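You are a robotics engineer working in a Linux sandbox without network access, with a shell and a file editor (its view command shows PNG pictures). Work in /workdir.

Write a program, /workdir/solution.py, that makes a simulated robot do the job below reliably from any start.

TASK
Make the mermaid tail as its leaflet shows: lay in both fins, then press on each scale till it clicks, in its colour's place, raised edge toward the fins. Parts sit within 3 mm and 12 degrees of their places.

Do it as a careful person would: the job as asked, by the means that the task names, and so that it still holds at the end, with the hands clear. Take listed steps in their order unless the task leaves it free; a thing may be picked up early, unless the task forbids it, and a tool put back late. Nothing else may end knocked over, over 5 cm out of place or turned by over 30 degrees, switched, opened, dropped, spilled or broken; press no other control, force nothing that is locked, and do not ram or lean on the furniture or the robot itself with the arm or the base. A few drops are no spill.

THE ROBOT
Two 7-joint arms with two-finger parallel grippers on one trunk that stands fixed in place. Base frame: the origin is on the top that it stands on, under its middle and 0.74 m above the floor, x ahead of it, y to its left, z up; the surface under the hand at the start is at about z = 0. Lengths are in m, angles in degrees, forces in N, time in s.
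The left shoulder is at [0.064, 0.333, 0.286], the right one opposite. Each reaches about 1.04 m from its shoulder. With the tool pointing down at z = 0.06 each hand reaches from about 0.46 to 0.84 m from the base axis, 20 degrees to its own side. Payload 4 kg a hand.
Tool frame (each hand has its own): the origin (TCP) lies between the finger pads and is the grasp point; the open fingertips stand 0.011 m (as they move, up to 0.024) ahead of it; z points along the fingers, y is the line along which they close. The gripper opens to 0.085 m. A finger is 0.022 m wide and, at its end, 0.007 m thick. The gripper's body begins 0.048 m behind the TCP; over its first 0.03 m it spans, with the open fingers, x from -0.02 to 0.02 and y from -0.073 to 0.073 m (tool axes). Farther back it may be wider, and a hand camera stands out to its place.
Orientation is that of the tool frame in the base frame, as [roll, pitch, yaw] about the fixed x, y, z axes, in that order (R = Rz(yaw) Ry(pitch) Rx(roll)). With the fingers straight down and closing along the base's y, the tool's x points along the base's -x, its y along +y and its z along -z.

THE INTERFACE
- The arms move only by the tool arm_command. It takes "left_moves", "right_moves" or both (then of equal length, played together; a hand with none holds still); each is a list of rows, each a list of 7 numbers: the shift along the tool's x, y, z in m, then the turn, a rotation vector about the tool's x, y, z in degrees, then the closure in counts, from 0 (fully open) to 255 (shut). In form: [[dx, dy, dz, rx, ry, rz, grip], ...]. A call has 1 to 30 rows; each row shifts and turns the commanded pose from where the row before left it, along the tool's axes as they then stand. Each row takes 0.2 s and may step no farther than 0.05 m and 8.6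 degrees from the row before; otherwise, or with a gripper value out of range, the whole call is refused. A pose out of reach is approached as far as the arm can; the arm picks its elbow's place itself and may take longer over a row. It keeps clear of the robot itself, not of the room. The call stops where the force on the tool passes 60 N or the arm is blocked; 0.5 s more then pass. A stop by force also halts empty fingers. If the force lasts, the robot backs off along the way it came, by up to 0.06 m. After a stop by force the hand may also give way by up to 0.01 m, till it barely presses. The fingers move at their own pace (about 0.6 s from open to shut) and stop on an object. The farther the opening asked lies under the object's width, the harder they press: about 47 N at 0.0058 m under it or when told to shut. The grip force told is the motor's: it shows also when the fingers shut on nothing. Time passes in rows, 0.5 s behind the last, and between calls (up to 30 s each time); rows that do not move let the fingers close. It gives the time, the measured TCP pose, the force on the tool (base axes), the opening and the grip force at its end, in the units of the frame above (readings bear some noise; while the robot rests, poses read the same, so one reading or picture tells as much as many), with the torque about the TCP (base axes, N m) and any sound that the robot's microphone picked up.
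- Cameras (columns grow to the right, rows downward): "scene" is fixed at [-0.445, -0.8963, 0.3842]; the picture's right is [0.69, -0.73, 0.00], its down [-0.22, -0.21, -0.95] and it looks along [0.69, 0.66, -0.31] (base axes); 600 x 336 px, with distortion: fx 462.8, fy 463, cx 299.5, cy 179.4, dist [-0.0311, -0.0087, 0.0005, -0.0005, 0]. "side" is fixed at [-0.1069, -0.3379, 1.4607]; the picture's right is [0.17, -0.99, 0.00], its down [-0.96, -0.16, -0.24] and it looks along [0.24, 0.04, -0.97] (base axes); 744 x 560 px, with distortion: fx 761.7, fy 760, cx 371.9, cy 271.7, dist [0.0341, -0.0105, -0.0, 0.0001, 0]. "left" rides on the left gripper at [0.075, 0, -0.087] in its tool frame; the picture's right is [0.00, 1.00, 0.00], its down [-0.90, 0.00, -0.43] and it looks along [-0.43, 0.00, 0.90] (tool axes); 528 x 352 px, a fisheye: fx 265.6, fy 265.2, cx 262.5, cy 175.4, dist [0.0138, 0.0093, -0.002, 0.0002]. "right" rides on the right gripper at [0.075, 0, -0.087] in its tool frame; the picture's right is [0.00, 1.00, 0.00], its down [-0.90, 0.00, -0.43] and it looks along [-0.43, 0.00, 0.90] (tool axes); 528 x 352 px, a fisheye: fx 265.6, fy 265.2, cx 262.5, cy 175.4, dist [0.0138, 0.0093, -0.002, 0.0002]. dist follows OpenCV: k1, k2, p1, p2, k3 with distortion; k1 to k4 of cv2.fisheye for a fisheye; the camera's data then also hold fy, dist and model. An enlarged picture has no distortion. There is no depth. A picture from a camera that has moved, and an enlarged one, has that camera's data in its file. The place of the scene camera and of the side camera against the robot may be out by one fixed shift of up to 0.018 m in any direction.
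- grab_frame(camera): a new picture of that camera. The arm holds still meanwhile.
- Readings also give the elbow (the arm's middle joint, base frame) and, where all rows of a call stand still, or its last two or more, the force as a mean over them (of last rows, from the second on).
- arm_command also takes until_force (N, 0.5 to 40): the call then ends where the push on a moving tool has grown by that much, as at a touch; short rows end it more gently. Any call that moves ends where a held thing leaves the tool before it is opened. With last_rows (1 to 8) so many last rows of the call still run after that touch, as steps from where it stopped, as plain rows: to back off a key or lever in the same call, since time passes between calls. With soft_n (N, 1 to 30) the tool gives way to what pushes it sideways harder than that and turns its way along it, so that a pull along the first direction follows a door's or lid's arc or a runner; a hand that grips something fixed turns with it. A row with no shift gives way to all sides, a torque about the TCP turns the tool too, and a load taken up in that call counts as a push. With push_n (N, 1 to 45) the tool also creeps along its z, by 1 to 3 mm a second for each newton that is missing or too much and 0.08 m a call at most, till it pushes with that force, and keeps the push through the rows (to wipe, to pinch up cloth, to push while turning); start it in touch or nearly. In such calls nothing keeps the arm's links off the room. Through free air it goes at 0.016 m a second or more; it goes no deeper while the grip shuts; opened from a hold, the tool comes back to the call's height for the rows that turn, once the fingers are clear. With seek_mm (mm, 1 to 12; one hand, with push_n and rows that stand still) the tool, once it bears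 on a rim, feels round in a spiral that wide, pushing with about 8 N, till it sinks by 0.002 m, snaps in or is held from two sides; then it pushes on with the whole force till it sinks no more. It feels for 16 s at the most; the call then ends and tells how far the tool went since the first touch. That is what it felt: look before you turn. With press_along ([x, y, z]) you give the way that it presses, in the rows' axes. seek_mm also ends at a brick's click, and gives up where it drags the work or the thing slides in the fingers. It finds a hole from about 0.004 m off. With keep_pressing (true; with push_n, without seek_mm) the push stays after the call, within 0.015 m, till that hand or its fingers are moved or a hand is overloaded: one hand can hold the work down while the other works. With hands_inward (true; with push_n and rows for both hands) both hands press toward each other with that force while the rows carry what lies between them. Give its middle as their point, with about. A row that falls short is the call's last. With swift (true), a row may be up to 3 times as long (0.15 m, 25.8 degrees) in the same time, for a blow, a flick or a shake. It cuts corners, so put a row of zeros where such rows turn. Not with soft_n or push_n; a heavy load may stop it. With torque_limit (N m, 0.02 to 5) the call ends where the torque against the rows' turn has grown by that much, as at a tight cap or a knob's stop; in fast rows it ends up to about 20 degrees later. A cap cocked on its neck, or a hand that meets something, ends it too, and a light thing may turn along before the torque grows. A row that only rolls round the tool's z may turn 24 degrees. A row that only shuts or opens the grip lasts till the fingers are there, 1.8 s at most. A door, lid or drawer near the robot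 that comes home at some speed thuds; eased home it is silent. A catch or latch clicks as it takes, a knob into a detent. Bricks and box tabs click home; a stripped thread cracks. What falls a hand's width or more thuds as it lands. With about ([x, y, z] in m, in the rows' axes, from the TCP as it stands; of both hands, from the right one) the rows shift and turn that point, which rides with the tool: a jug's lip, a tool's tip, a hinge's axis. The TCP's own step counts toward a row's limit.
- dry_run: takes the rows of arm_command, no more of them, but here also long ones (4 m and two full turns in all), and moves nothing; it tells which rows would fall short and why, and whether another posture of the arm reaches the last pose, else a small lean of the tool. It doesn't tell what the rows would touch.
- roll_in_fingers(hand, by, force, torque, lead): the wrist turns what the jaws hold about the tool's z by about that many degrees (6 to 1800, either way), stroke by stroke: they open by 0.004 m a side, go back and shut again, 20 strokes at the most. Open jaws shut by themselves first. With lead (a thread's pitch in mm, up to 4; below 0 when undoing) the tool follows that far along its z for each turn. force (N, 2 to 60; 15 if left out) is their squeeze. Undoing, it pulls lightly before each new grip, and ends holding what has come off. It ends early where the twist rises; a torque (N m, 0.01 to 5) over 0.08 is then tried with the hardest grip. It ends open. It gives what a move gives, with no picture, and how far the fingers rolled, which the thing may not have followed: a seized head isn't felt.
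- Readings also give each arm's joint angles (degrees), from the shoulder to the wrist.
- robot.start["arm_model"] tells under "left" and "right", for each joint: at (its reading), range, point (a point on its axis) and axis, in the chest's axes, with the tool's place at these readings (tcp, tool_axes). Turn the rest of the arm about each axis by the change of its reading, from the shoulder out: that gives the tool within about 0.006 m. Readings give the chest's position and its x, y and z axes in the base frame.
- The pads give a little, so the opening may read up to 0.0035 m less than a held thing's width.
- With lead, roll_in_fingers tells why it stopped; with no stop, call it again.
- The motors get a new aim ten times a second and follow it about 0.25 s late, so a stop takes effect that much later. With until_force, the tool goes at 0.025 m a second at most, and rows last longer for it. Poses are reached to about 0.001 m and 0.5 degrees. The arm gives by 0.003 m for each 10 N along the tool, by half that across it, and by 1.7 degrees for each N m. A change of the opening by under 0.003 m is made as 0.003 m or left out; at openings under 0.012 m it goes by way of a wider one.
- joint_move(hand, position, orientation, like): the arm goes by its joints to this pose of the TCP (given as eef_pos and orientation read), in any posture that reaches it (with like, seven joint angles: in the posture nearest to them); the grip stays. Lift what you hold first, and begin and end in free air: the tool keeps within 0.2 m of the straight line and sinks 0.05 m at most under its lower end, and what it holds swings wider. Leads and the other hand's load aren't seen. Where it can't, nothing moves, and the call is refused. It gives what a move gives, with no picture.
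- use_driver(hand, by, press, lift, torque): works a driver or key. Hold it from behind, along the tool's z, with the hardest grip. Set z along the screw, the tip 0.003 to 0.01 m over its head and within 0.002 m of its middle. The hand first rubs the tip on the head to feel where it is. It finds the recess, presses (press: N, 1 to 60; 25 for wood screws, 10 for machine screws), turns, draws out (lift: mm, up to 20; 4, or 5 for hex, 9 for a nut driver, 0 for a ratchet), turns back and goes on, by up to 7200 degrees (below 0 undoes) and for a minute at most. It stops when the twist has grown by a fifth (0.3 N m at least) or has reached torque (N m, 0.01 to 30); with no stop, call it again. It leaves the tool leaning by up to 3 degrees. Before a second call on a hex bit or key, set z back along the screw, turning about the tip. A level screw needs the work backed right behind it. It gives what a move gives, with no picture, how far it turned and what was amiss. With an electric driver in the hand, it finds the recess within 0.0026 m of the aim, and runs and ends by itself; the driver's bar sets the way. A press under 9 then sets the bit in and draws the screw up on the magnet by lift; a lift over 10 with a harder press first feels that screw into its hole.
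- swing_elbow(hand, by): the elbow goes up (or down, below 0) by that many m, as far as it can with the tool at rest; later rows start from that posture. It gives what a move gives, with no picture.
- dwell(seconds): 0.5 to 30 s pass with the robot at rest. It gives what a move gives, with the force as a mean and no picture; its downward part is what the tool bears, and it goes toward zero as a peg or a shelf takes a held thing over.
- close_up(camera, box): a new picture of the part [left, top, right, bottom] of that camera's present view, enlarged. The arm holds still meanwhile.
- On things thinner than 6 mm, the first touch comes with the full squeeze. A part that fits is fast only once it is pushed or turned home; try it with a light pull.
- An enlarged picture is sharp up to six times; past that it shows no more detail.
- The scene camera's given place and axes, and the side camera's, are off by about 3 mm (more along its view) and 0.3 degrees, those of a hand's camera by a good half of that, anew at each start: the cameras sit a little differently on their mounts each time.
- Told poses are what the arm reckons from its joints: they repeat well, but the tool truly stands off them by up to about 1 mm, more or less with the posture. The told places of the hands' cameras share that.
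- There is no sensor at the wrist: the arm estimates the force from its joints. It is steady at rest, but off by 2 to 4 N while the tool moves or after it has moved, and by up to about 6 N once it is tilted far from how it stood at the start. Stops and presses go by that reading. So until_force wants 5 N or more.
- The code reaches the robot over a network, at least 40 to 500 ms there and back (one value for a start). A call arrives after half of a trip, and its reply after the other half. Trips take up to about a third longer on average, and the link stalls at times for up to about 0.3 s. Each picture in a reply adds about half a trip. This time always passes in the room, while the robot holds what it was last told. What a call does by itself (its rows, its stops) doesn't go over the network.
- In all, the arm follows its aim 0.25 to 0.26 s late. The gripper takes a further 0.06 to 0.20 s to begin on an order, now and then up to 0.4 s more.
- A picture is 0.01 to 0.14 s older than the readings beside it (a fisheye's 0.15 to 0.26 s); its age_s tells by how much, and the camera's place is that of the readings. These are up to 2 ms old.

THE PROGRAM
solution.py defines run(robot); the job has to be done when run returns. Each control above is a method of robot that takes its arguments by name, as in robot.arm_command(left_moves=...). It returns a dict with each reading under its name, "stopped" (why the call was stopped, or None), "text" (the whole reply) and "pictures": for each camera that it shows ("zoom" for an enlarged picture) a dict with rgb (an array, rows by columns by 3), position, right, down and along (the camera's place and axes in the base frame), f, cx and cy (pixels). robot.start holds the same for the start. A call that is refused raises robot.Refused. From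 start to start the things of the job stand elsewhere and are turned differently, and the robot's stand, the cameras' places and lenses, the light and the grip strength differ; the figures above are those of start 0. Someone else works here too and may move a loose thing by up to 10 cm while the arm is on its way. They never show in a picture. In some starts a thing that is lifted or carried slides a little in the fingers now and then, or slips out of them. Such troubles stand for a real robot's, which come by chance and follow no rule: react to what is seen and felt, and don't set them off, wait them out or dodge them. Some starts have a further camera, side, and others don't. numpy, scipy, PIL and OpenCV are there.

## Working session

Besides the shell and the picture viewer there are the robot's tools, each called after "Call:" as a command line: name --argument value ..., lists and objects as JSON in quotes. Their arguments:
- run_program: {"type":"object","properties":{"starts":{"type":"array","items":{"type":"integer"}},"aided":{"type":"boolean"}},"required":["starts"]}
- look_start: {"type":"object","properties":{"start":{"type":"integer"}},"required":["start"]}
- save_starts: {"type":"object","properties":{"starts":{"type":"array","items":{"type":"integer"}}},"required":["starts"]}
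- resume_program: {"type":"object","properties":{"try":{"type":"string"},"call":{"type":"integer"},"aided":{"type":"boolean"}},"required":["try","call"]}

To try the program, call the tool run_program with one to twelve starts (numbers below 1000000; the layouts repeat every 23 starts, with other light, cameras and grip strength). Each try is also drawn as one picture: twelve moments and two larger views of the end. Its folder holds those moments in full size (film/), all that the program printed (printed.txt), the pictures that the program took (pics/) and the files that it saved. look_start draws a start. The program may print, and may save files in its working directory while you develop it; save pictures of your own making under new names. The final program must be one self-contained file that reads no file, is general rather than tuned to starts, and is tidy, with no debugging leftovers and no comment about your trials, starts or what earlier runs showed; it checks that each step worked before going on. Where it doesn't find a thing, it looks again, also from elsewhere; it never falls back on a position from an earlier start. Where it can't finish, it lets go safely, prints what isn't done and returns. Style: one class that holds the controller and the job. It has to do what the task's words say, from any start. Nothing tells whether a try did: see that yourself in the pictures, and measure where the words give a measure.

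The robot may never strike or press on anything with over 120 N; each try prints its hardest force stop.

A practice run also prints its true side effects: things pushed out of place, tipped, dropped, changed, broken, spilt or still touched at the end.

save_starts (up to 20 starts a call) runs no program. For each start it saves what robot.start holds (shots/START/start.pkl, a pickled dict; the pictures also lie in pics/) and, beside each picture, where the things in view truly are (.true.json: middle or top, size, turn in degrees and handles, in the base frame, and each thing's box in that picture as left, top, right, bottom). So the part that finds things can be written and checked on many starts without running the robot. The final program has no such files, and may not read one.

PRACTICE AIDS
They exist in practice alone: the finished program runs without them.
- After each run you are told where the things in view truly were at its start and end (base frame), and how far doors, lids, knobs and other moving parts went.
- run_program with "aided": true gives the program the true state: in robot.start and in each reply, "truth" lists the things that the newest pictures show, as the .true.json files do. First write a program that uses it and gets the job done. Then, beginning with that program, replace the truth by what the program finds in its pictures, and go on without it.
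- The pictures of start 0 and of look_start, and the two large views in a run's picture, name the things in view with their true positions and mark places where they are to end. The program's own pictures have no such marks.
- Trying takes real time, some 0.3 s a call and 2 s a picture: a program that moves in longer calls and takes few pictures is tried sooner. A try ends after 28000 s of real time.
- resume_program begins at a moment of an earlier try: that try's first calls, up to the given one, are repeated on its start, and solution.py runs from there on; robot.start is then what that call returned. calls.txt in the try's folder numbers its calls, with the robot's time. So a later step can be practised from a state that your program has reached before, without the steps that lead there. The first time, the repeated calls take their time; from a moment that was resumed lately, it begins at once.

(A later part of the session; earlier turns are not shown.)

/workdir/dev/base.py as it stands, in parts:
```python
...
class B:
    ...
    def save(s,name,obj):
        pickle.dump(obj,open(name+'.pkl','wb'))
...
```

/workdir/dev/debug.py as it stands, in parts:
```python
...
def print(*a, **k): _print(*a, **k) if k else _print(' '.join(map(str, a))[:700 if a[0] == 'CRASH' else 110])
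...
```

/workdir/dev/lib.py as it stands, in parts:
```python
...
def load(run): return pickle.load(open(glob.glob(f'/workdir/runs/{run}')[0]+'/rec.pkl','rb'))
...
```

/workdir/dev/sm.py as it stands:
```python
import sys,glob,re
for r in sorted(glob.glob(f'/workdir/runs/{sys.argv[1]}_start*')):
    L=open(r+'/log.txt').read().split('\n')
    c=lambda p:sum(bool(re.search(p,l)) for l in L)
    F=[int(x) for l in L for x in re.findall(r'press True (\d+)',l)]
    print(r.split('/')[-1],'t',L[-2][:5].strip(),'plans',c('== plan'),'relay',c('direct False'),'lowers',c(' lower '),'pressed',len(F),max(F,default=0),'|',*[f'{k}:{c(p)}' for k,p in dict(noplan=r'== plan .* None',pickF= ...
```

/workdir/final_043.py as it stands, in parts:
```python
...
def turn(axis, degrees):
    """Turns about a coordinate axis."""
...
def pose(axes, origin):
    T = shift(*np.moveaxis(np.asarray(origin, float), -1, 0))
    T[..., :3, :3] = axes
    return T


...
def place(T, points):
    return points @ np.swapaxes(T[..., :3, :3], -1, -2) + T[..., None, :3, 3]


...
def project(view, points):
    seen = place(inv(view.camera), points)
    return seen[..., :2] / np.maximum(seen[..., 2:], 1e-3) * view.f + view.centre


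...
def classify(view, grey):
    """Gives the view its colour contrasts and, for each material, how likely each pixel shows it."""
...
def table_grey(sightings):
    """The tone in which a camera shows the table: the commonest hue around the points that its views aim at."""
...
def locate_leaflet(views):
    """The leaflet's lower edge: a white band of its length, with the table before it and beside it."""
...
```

View /workdir/dev/end043b.png

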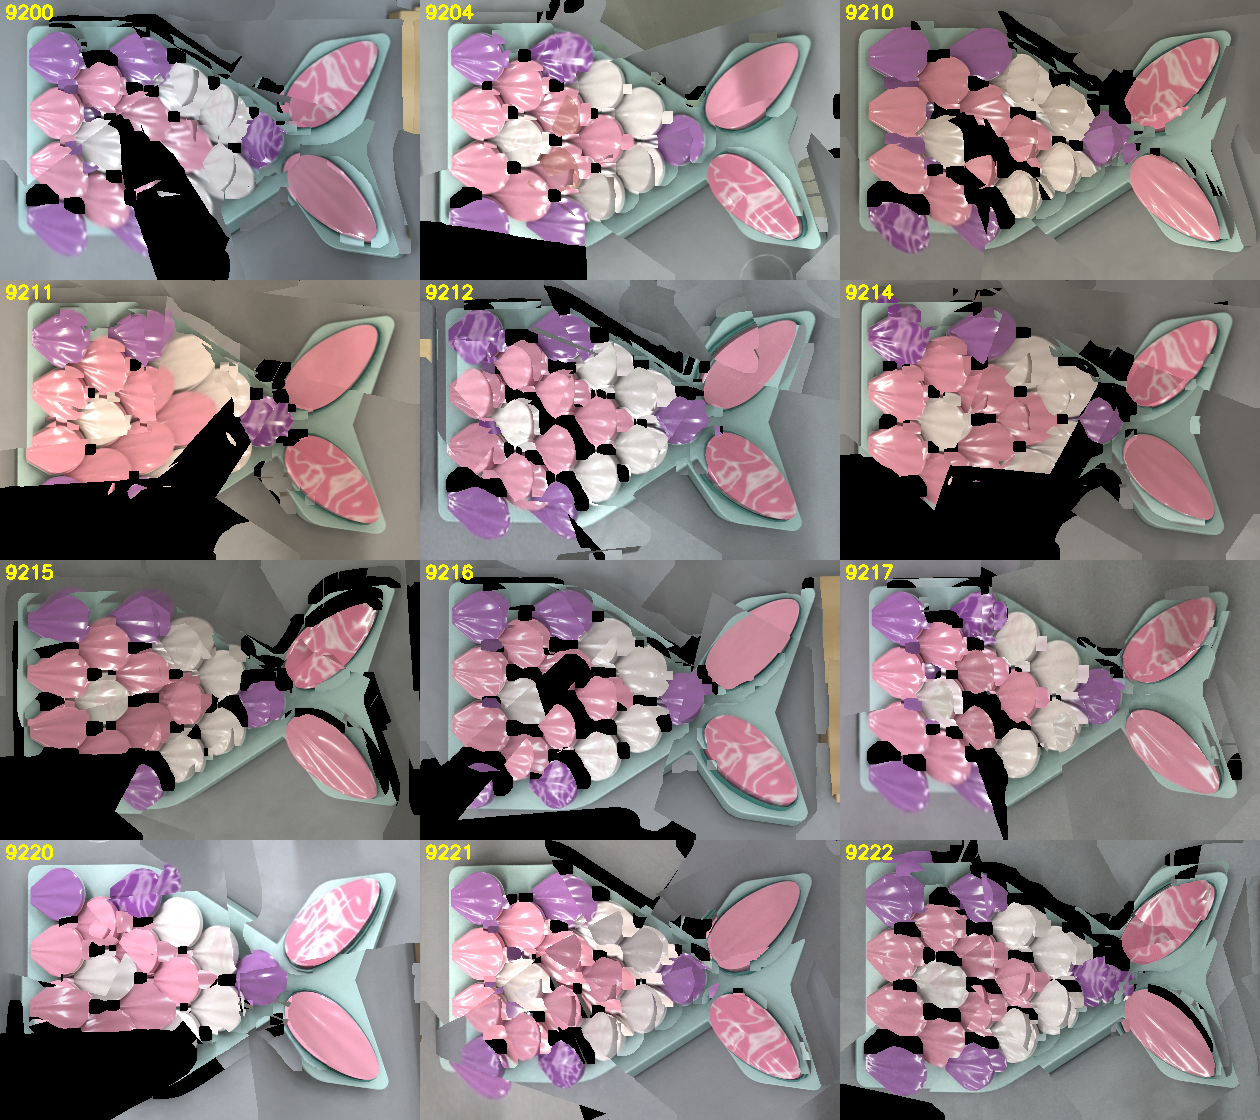

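Call:
resume_program --try "043_start9200" --call 26

```text
start 9200: the program ran to its end; ended at 47 s after 0 calls; force stops 0; side effects: none; picture: runs/044_start9200/film.png
truly, at the start (base frame, m): tail form middle [0.305, -0.205, 0.01], turned -90.0 degrees; tail fin middle [0.533, 0.116, 0.005], turned 21.0 degrees; tail fin middle [0.47, -0.252, 0.005], turned 57.0 degrees; purple tail scale middle [0.46, -0.207, 0.011], turned 140.0 degrees; pink tail scale middle [0.208, -0.693, 0.01], turned 170.0 degrees; pink tail scale middle [0.246, 0.167, 0.022], turned -89.0 degrees; purple tail scale middle [0.162, 0.144, 0.01], turned 172.0 degrees; pink tail scale middle [0.275, -0.567, 0.022], turned 159.0 degrees; white tail scale middle [0.141, -0.604, 0.01], turned 99.0 degrees; pink tail scale middle [0.353, -0.686, 0.01], turned 60.0 degrees; purple tail scale middle [0.132, -0.408, 0.01], turned -59.0 degrees; pink tail scale middle [0.403, -0.003, 0.01], turned 106.0 degrees; pink tail scale middle [0.133, 0.053, 0.01], turned -168.0 degrees; purple tail scale middle [0.439, -0.609, 0.01], turned 57.0 degrees; white tail scale middle [0.189, -0.535, 0.01], turned 5.0 degrees; pink tail scale middle [0.161, -0.112, 0.01], turned -73.0 degrees
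truly, at the end (base frame, m): tail form middle [0.305, -0.205, 0.01], turned -90.0 degrees; tail fin middle [0.533, 0.116, 0.005], turned 21.0 degrees; tail fin middle [0.47, -0.252, 0.005], turned 57.0 degrees; purple tail scale middle [0.46, -0.207, 0.011], turned 140.0 degrees; pink tail scale middle [0.208, -0.693, 0.01], turned 170.0 degrees; pink tail scale middle [0.246, 0.167, 0.022], turned -89.0 degrees; purple tail scale middle [0.162, 0.144, 0.01], turned 172.0 degrees; pink tail scale middle [0.275, -0.567, 0.022], turned 159.0 degrees; white tail scale middle [0.141, -0.604, 0.01], turned 99.0 degrees; pink tail scale middle [0.353, -0.686, 0.01], turned 60.0 degrees; purple tail scale middle [0.132, -0.408, 0.01], turned -59.0 degrees; pink tail scale middle [0.403, -0.003, 0.01], turned 106.0 degrees; pink tail scale middle [0.133, 0.053, 0.01], turned -168.0 degrees; purple tail scale middle [0.439, -0.609, 0.01], turned 57.0 degrees; white tail scale middle [0.189, -0.535, 0.01], turned 5.0 degrees; pink tail scale middle [0.161, -0.112, 0.01], turned -73.0 degrees
{'left_eef_pos': [0.2208, 0.6744, 0.3298], 'left_ft_force': [-1.2, 0.1, 0.5], 'left_width': 0.0852, 'right_eef_pos': [0.3296, -0.6997, 0.3211], 'right_ft_force': [0.1, -0.1, 1.4], 'right_width': 0.0852} None
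```

Call:
resume_program --try "043_start9200" --call 28

```text
start 9200: the program ran to its end; ended at 61 s after 0 calls; force stops 0; side effects: none; picture: runs/045_start9200/film.png
truly, at the start (base frame, m): tail form middle [0.305, -0.205, 0.01], turned -90.0 degrees; tail fin middle [0.533, 0.116, 0.005], turned 21.0 degrees; tail fin middle [0.47, -0.252, 0.005], turned 57.0 degrees; purple tail scale middle [0.46, -0.207, 0.011], turned 140.0 degrees; pink tail scale middle [0.208, -0.693, 0.01], turned 170.0 degrees; pink tail scale middle [0.246, 0.167, 0.022], turned -89.0 degrees; purple tail scale middle [0.162, 0.144, 0.01], turned 172.0 degrees; pink tail scale middle [0.275, -0.567, 0.022], turned 159.0 degrees; white tail scale middle [0.141, -0.604, 0.01], turned 99.0 degrees; pink tail scale middle [0.353, -0.686, 0.01], turned 60.0 degrees; purple tail scale middle [0.132, -0.408, 0.01], turned -59.0 degrees; pink tail scale middle [0.403, -0.003, 0.01], turned 106.0 degrees; pink tail scale middle [0.133, 0.053, 0.01], turned -168.0 degrees; purple tail scale middle [0.439, -0.609, 0.01], turned 57.0 degrees; white tail scale middle [0.189, -0.535, 0.01], turned 5.0 degrees; pink tail scale middle [0.161, -0.112, 0.01], turned -73.0 degrees
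truly, at the end (base frame, m): tail form middle [0.305, -0.205, 0.01], turned -90.0 degrees; tail fin middle [0.533, 0.116, 0.005], turned 21.0 degrees; tail fin middle [0.47, -0.252, 0.005], turned 57.0 degrees; purple tail scale middle [0.46, -0.207, 0.011], turned 140.0 degrees; pink tail scale middle [0.208, -0.693, 0.01], turned 170.0 degrees; pink tail scale middle [0.246, 0.167, 0.022], turned -89.0 degrees; purple tail scale middle [0.162, 0.144, 0.01], turned 172.0 degrees; pink tail scale middle [0.275, -0.567, 0.022], turned 159.0 degrees; white tail scale middle [0.141, -0.604, 0.01], turned 99.0 degrees; pink tail scale middle [0.353, -0.686, 0.01], turned 60.0 degrees; purple tail scale middle [0.132, -0.408, 0.01], turned -59.0 degrees; pink tail scale middle [0.403, -0.003, 0.01], turned 106.0 degrees; pink tail scale middle [0.133, 0.053, 0.01], turned -168.0 degrees; purple tail scale middle [0.439, -0.609, 0.01], turned 57.0 degrees; white tail scale middle [0.189, -0.535, 0.01], turned 5.0 degrees; pink tail scale middle [0.161, -0.112, 0.01], turned -73.0 degrees
{'left_eef_pos': [0.2206, 0.6745, 0.33], 'left_ft_force': [-1.2, 0.1, 0.5], 'left_width': 0.0852, 'right_eef_pos': [0.3559, -0.3105, 0.1098], 'right_ft_force': [0.2, -0.6, 1.6], 'right_width': 0.0} None
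```

```bash
cd /workdir && cat > dev/end043c.py <<'E'
import glob, json, cv2, numpy as np, re
rows=[]
for s,p in {9211:(.234,-.074),9214:(.191,.235),9220:(.29,-.221)}.items():
    fs=sorted(glob.glob(f'runs/043_start{s}/pics/*_zoom.json'),key=lambda f:int(re.search(r'(\d+)_zoom',f)[1]))[-7:]
    tiles=[]
    for f in fs:
        c=json.load(open(f)); im=cv2.imread(f[:-4]+'png')
        d=np.array([*p,.025])-np.array(c['position']); z=d@np.array(c['along'])
        X=d@np.array(c['right'])/z*c['f']+c['cx']; Y=d@np.array(c['down'])/z*c['f']+c['cy']
        if z>0 and abs(X)<3000 and abs(Y)<3000: cv2.circle(im,(int(X),int(Y)),int(.028/z*c['f']),(0,255,255),2)
        tiles.append(cv2.resize(im,(220,220)))
    rows.append(np.hstack(tiles))
cv2.imwrite('dev/end043c.png',np.vstack(rows))
E
python3 dev/end043c.py
```

```text
(no output)
```

View /workdir/dev/end043c.png

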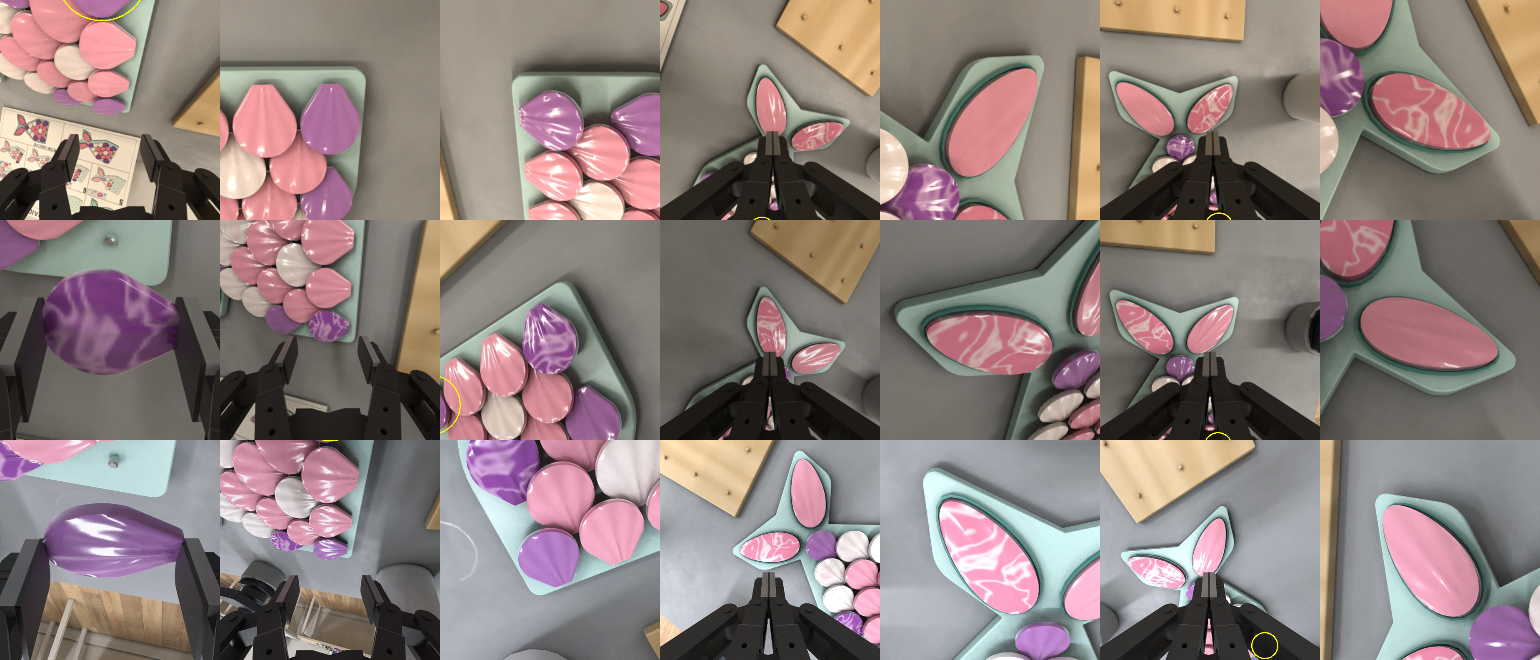

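```bash
cd /workdir && cat > solution.py <<'E'
def run(robot):
    s = robot.arm_command(right_moves=[[0, 0, 0.0125, 0, 0, 0, 255]] * 4)
    s = robot.dwell(seconds=1)
    print({k: s[k] for k in s if k.startswith("right") and k.endswith(("eef_pos", "ft_force", "width"))}, s["stopped"])
E
cat > dev/end043c.py <<'E'
import glob, json, cv2, numpy as np, re
rows=[]
for s,p in {9211:(.234,-.074),9214:(.191,.235),9220:(.29,-.221)}.items():
    tiles=[]
    for f in sorted(glob.glob(f'runs/043_start{s}/pics/*_zoom.json'),key=lambda f:-int(re.search(r'(\d+)_zoom',f)[1])):
        c=json.load(open(f)); im=cv2.imread(f[:-4]+'png')
        d=np.array([*p,.025])-np.array(c['position']); z=d@np.array(c['along'])
        X=d@np.array(c['right'])/z*c['f']+c['cx']; Y=d@np.array(c['down'])/z*c['f']+c['cy']
        if z>0 and 50<X<im.shape[1]-50 and 50<Y<im.shape[0]-50 and im[int(Y),int(X)].sum()>200:
            cv2.circle(im,(int(X),int(Y)),int(.03/z*c['f']),(0,255,255),2)
            t=cv2.resize(im,(300,300)); cv2.putText(t,f"{s} {re.search(r'(\d+)_zoom',f)[1]}",(5,18),0,.6,(0,255,255),2); tiles.append(t)
        if len(tiles)==3: break
    rows.append(np.hstack(tiles))
cv2.imwrite('dev/end043c.png',np.vstack(rows))
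E
python3 dev/end043c.py
```

```text
(no output)
```

Call:
resume_program --try "043_start9200" --call 28

```text
start 9200: the program ran to its end; ended at 64 s after 2 calls; force stops 0; side effects: none; picture: runs/046_start9200/film.png
truly, at the start (base frame, m): tail form middle [0.305, -0.205, 0.01], turned -90.0 degrees; tail fin middle [0.533, 0.116, 0.005], turned 21.0 degrees; tail fin middle [0.47, -0.252, 0.005], turned 57.0 degrees; purple tail scale middle [0.46, -0.207, 0.011], turned 140.0 degrees; pink tail scale middle [0.208, -0.693, 0.01], turned 170.0 degrees; pink tail scale middle [0.246, 0.167, 0.022], turned -89.0 degrees; purple tail scale middle [0.162, 0.144, 0.01], turned 172.0 degrees; pink tail scale middle [0.275, -0.567, 0.022], turned 159.0 degrees; white tail scale middle [0.141, -0.604, 0.01], turned 99.0 degrees; pink tail scale middle [0.353, -0.686, 0.01], turned 60.0 degrees; purple tail scale middle [0.132, -0.408, 0.01], turned -59.0 degrees; pink tail scale middle [0.403, -0.003, 0.01], turned 106.0 degrees; pink tail scale middle [0.133, 0.053, 0.01], turned -168.0 degrees; purple tail scale middle [0.439, -0.609, 0.01], turned 57.0 degrees; white tail scale middle [0.189, -0.535, 0.01], turned 5.0 degrees; pink tail scale middle [0.161, -0.112, 0.01], turned -73.0 degrees
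truly, at the end (base frame, m): tail form middle [0.293, -0.24, 0.01], turned -90.0 degrees; tail fin middle [0.533, 0.116, 0.005], turned 21.0 degrees; tail fin middle [0.47, -0.252, 0.005], turned 57.0 degrees; purple tail scale middle [0.46, -0.207, 0.011], turned 140.0 degrees; pink tail scale middle [0.208, -0.693, 0.01], turned 170.0 degrees; pink tail scale middle [0.246, 0.167, 0.022], turned -89.0 degrees; purple tail scale middle [0.162, 0.144, 0.01], turned 172.0 degrees; pink tail scale middle [0.275, -0.567, 0.022], turned 159.0 degrees; white tail scale middle [0.141, -0.604, 0.01], turned 99.0 degrees; pink tail scale middle [0.353, -0.686, 0.01], turned 60.0 degrees; purple tail scale middle [0.132, -0.408, 0.01], turned -59.0 degrees; pink tail scale middle [0.403, -0.003, 0.01], turned 106.0 degrees; pink tail scale middle [0.133, 0.053, 0.01], turned -168.0 degrees; purple tail scale middle [0.439, -0.609, 0.01], turned 57.0 degrees; white tail scale middle [0.189, -0.535, 0.01], turned 5.0 degrees; pink tail scale middle [0.161, -0.112, 0.01], turned -73.0 degrees
{'right_eef_pos': [0.3561, -0.3106, 0.0601], 'right_ft_force': [-0.5, -0.4, 1.2], 'right_width': 0.0} None
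```

View /workdir/dev/end043c.png

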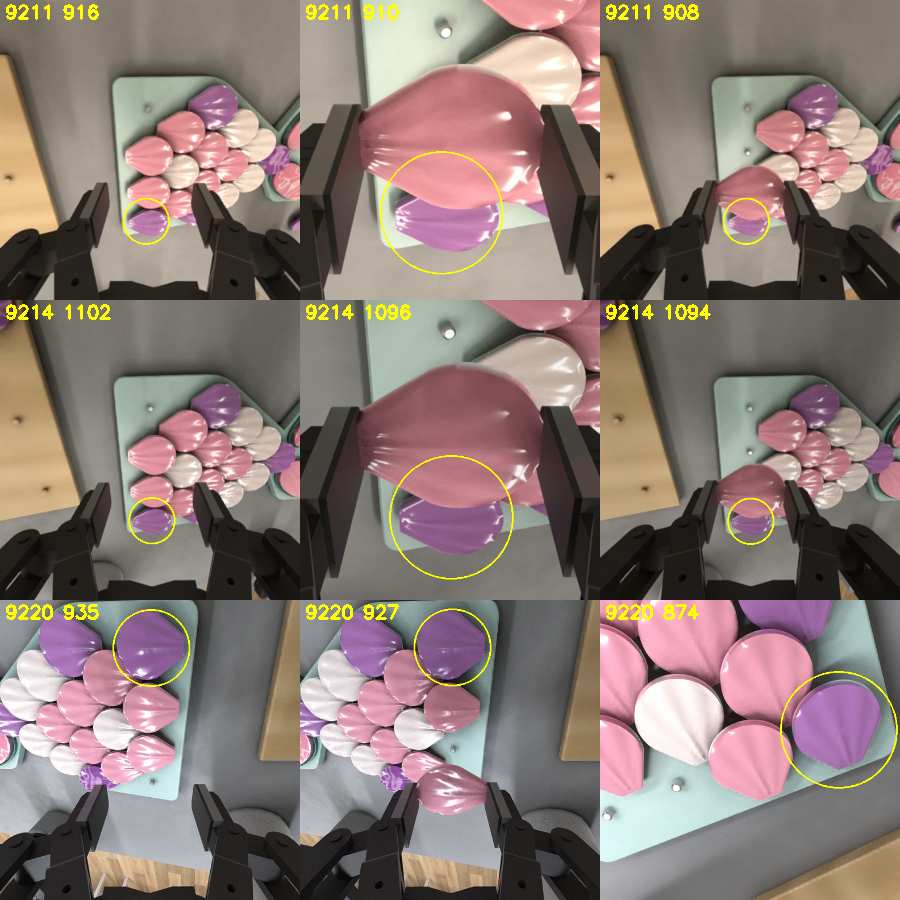

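```bash
cd /workdir && cp final_043.py solution.py && cmp solution.py runs/043_start9222/solution.py && echo restored; python3 dev/sm.py 042 | cut -c1-220 | head -40; for d in runs/042_*; do echo -n "$(basename $d): left=$(grep -ci 'left the tool' $d/log.txt) thud=$(grep -ci thud $d/log.txt); "; done; echo; ls dev | tr '\n' ' '; ls *.png 2>/dev/null | tr '\n' ' '
```

```text
restored
042_start6901 t 1627 plans 26 relay 5 lowers 23 pressed 17 40 | pickF:2 travF:1 left:1 search:2 odd:2
042_start6902 t 1409 plans 21 relay 2 lowers 21 pressed 17 42 | search:1 odd:2
042_start6903 t 1432 plans 21 relay 2 lowers 22 pressed 17 37 | refused:2 search:1 odd:1
042_start6905 t 1760 plans 25 relay 3 lowers 25 pressed 17 45 | holdF:1 formF:1 travF:1 left:3 search:4 odd:1
042_start6906 t 1649 plans 24 relay 4 lowers 28 pressed 17 44 | pickF:1 refused:1 search:1 odd:1
042_start6907 t 1545 plans 21 relay 1 lowers 29 pressed 17 38 | travF:1 left:1 search:2 odd:1
042_start6908 t 1702 plans 25 relay 6 lowers 25 pressed 17 41 | holdF:1 search:1 odd:1
042_start6909 t 1557 plans 26 relay 5 lowers 25 pressed 17 39 | pickF:1 travF:1 left:1 search:2 odd:2
042_start6913 t 1519 plans 24 relay 4 lowers 23 pressed 17 34 | pickF:1 holdF:1 search:1 odd:1
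042_start6918 t 1732 plans 25 relay 4 lowers 23 pressed 17 36 | pickF:1 travF:1 refused:1 left:1 search:2 odd:2
042_start6919 t 1895 plans 26 relay 4 lowers 23 pressed 17 45 | pickF:1 travF:1 left:2 search:3 odd:1
042_start6920 t 1719 plans 28 relay 6 lowers 25 pressed 17 40 | pickF:1 holdF:1 travF:1 left:2 search:3 odd:1
042_start6901: left=1 thud=0; 042_start6902: left=0 thud=0; 042_start6903: left=0 thud=0; 042_start6905: left=3 thud=0; 042_start6906: left=0 thud=0; 042_start6907: left=1 thud=0; 042_start6908: left=0 thud=0; 042_start6909: left=1 thud=0; 042_start6913: left=0 thud=0; 042_start6918: left=1 thud=0; 042_start6919: left=2 thud=0; 042_start6920: left=2 thud=0; 
a1.py a2.py a3.py a4.py a5.py a6.py a7.py a8.py a9.py b1.py b2.py b3.py b4.py b5.py b6.py b7.py b8.py b9.py base.py c1.py c10.py c11.py c12.py c13.py c14.py c15.py c2.py c3.py c4.py c5.py c6.py c7.py c8.py c9.py cal1.py cal2.py cal3.py cal4.py cal_cam0.pkl cal_cam1.pkl cal_tool0.pkl cal_tool1.pkl cam.py chk.py col.py collect.py d1.py d10.py d2.py d3.py d4.py d5.py d6.py d7.py d8.py d9.py debug.py dv.py e1.py e2.py e3.py e30.py e31.py e32.py e33.py e34.py e35.py e36.py e4.py e5.py e50.py e51.py e52.py e53.py e6.py e7.py e8.py e9.py ed.py end043.png end043.py end043b.png end043b.py end043c.png end043c.py form_ortho.png kin.py lg.sh lib.py m.png m1.png mont.py pk.py probe.py probe2.py probe3.py probe4.py probe5.py shake.py sm.py t1.py t2.py t3.py t4.py t5.py t6.py t7.py t8.py truth.py x1.py 
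```

```bash
cd /workdir && cat > dev/leaf23.py <<'E'
import sys, glob, json, re, cv2, numpy as np
sys.path.insert(0,'/workdir')
import final_043 as S
from multiprocessing import Pool
def load(f):
    c=json.load(open(f)); rgb=cv2.imread(f[:-4]+'png')[...,::-1].copy()
    ax=S.Rotation.from_matrix(np.c_[c['right'],c['down'],c['along']]).as_matrix()
    return S.Record(rgb=rgb,f=c['f'],centre=np.array([c['cx'],c['cy']]),camera=S.pose(ax,c['position']),distance=.43,slack=0,hidden=(cv2.blur(rgb,(5,5)).max(-1)<45).astype('u1'))
def one(d):
    fs=sorted(glob.glob(d+'/pics/*_zoom.json'),key=lambda f:int(re.search(r'(\d+)_zoom',f)[1]))
    vs=[load(f) for f in fs]
    sv=vs[:8]
    for k in (0,4):
        g=S.table_grey([(v,np.array([.33,v.camera[1,3],0])) for v in sv[k:k+2]])
        for v in sv[k:k+4]: S.classify(v,g)
    L=S.locate_leaflet(sv)
    if L is None: return np.zeros((300,420,3),'u1')
    a,b=np.meshgrid(np.linspace(.21,-.21,420),np.linspace(.3,0,300))
    P=S.place(L@S.turn('y',-60),np.stack([b,a,0*a],-1).reshape(-1,3)).reshape(300,420,3)
    best=(-1,None)
    for v in vs:
        px=S.project(v,P.reshape(-1,3)).reshape(300,420,2).astype('f4')
        w=cv2.remap(v.rgb,px,None,cv2.INTER_CUBIC)
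        R=(slice(190,300),slice(210,420))
        cov=(w[R].sum(-1)>170).mean()
        J=np.abs(np.cross(np.diff(px,axis=0)[:,1:][R][...,None,:].repeat(1,2)[...,0,:],np.diff(px,axis=1)[1:][R])).mean() if cov>.5 else 0
        sc=cov**12*min(J,3)
        if sc>best[0]: best=(sc,w)
    return best[1][...,::-1].copy()
ds={}
for d in sorted(glob.glob('runs/0[34]*_start*')):
    if len(glob.glob(d+'/pics/*_zoom.png'))>150: ds[int(d.split('start')[1])%23]=d
print(sorted(ds))
with Pool(8) as p: ims=p.map(one,[ds[k] for k in sorted(ds)])
np.save('dev/leaf23.npy',np.array(ims))
ims=[cv2.putText(cv2.resize(i,(315,225)),str(k),(3,20),0,.7,(0,0,255),2) for k,i in zip(sorted(ds),ims)]
ims+=[0*ims[0]]*(-len(ims)%4)
cv2.imwrite('dev/leaf23.png',np.vstack([np.hstack(ims[i:i+4]) for i in range(0,len(ims),4)]))
E
python3 -W ignore dev/leaf23.py
```

```text
[0, 1, 2, 3, 4, 5, 6, 7, 8, 9, 10, 11, 12, 13, 14, 15, 16, 17, 18, 19, 20, 21, 22]
```

View /workdir/dev/leaf23.png

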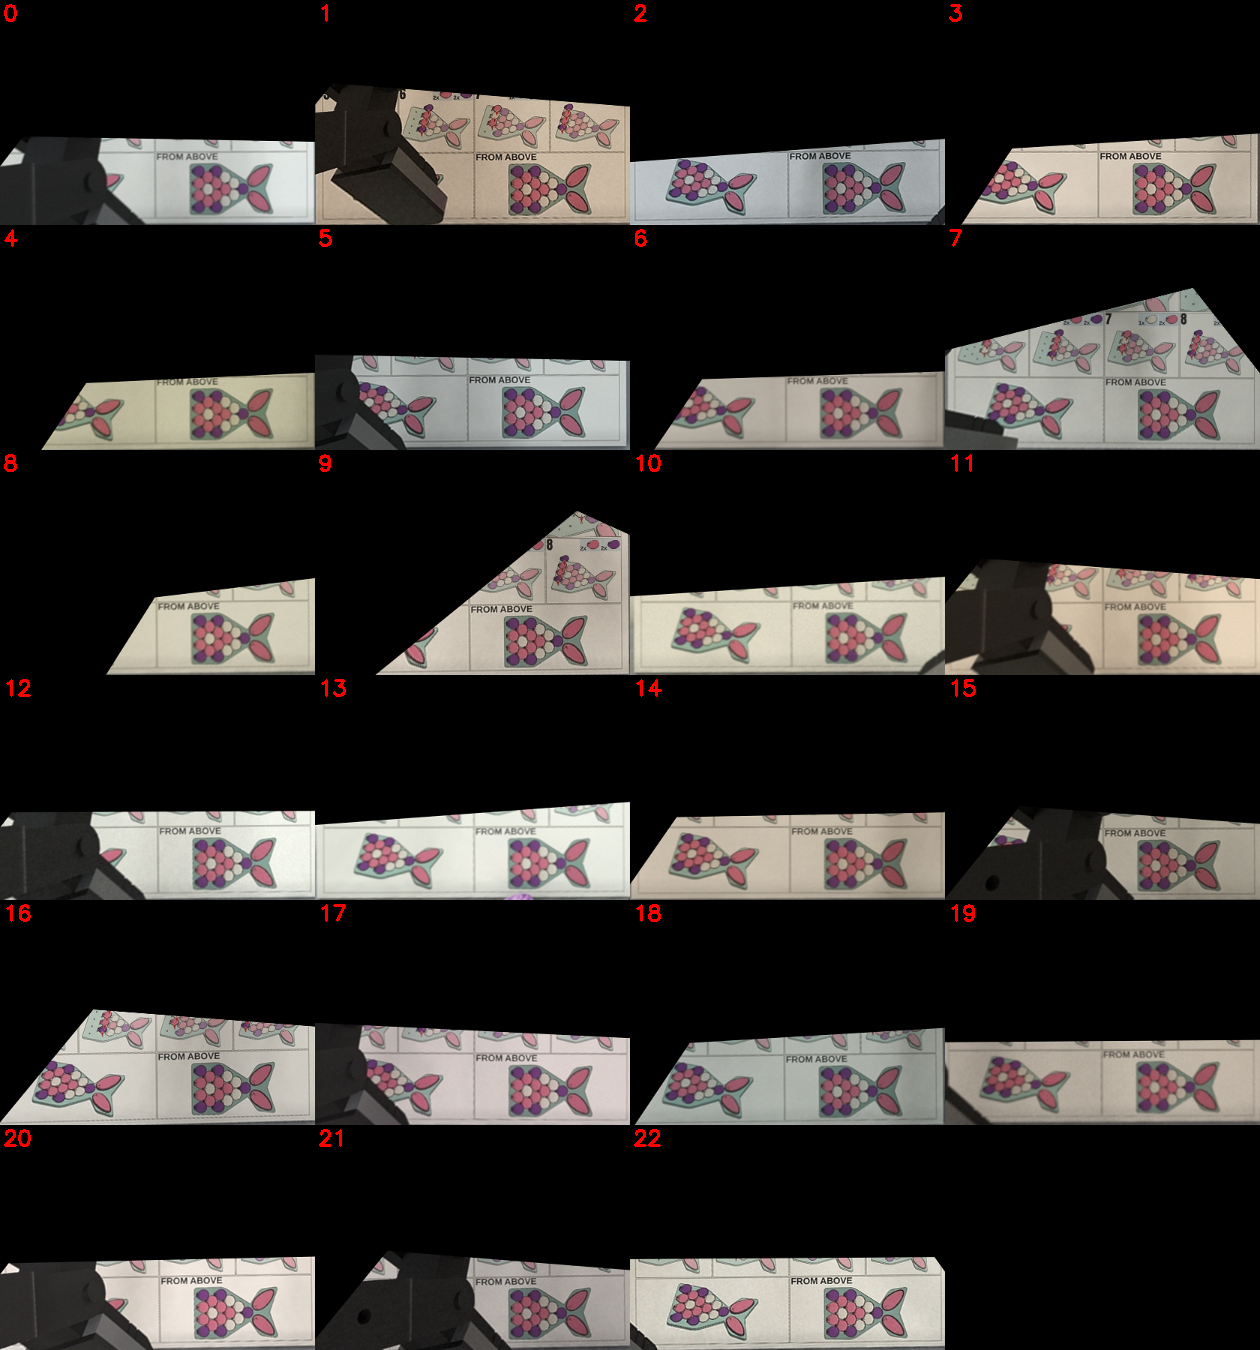

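```bash
cd /workdir && cmp solution.py runs/043_start9200/solution.py && python3 -m py_compile solution.py && grep -nE "open\(|pickle|truth|imwrite|imread" solution.py; wc -l solution.py
```

```text
1568 solution.py
```

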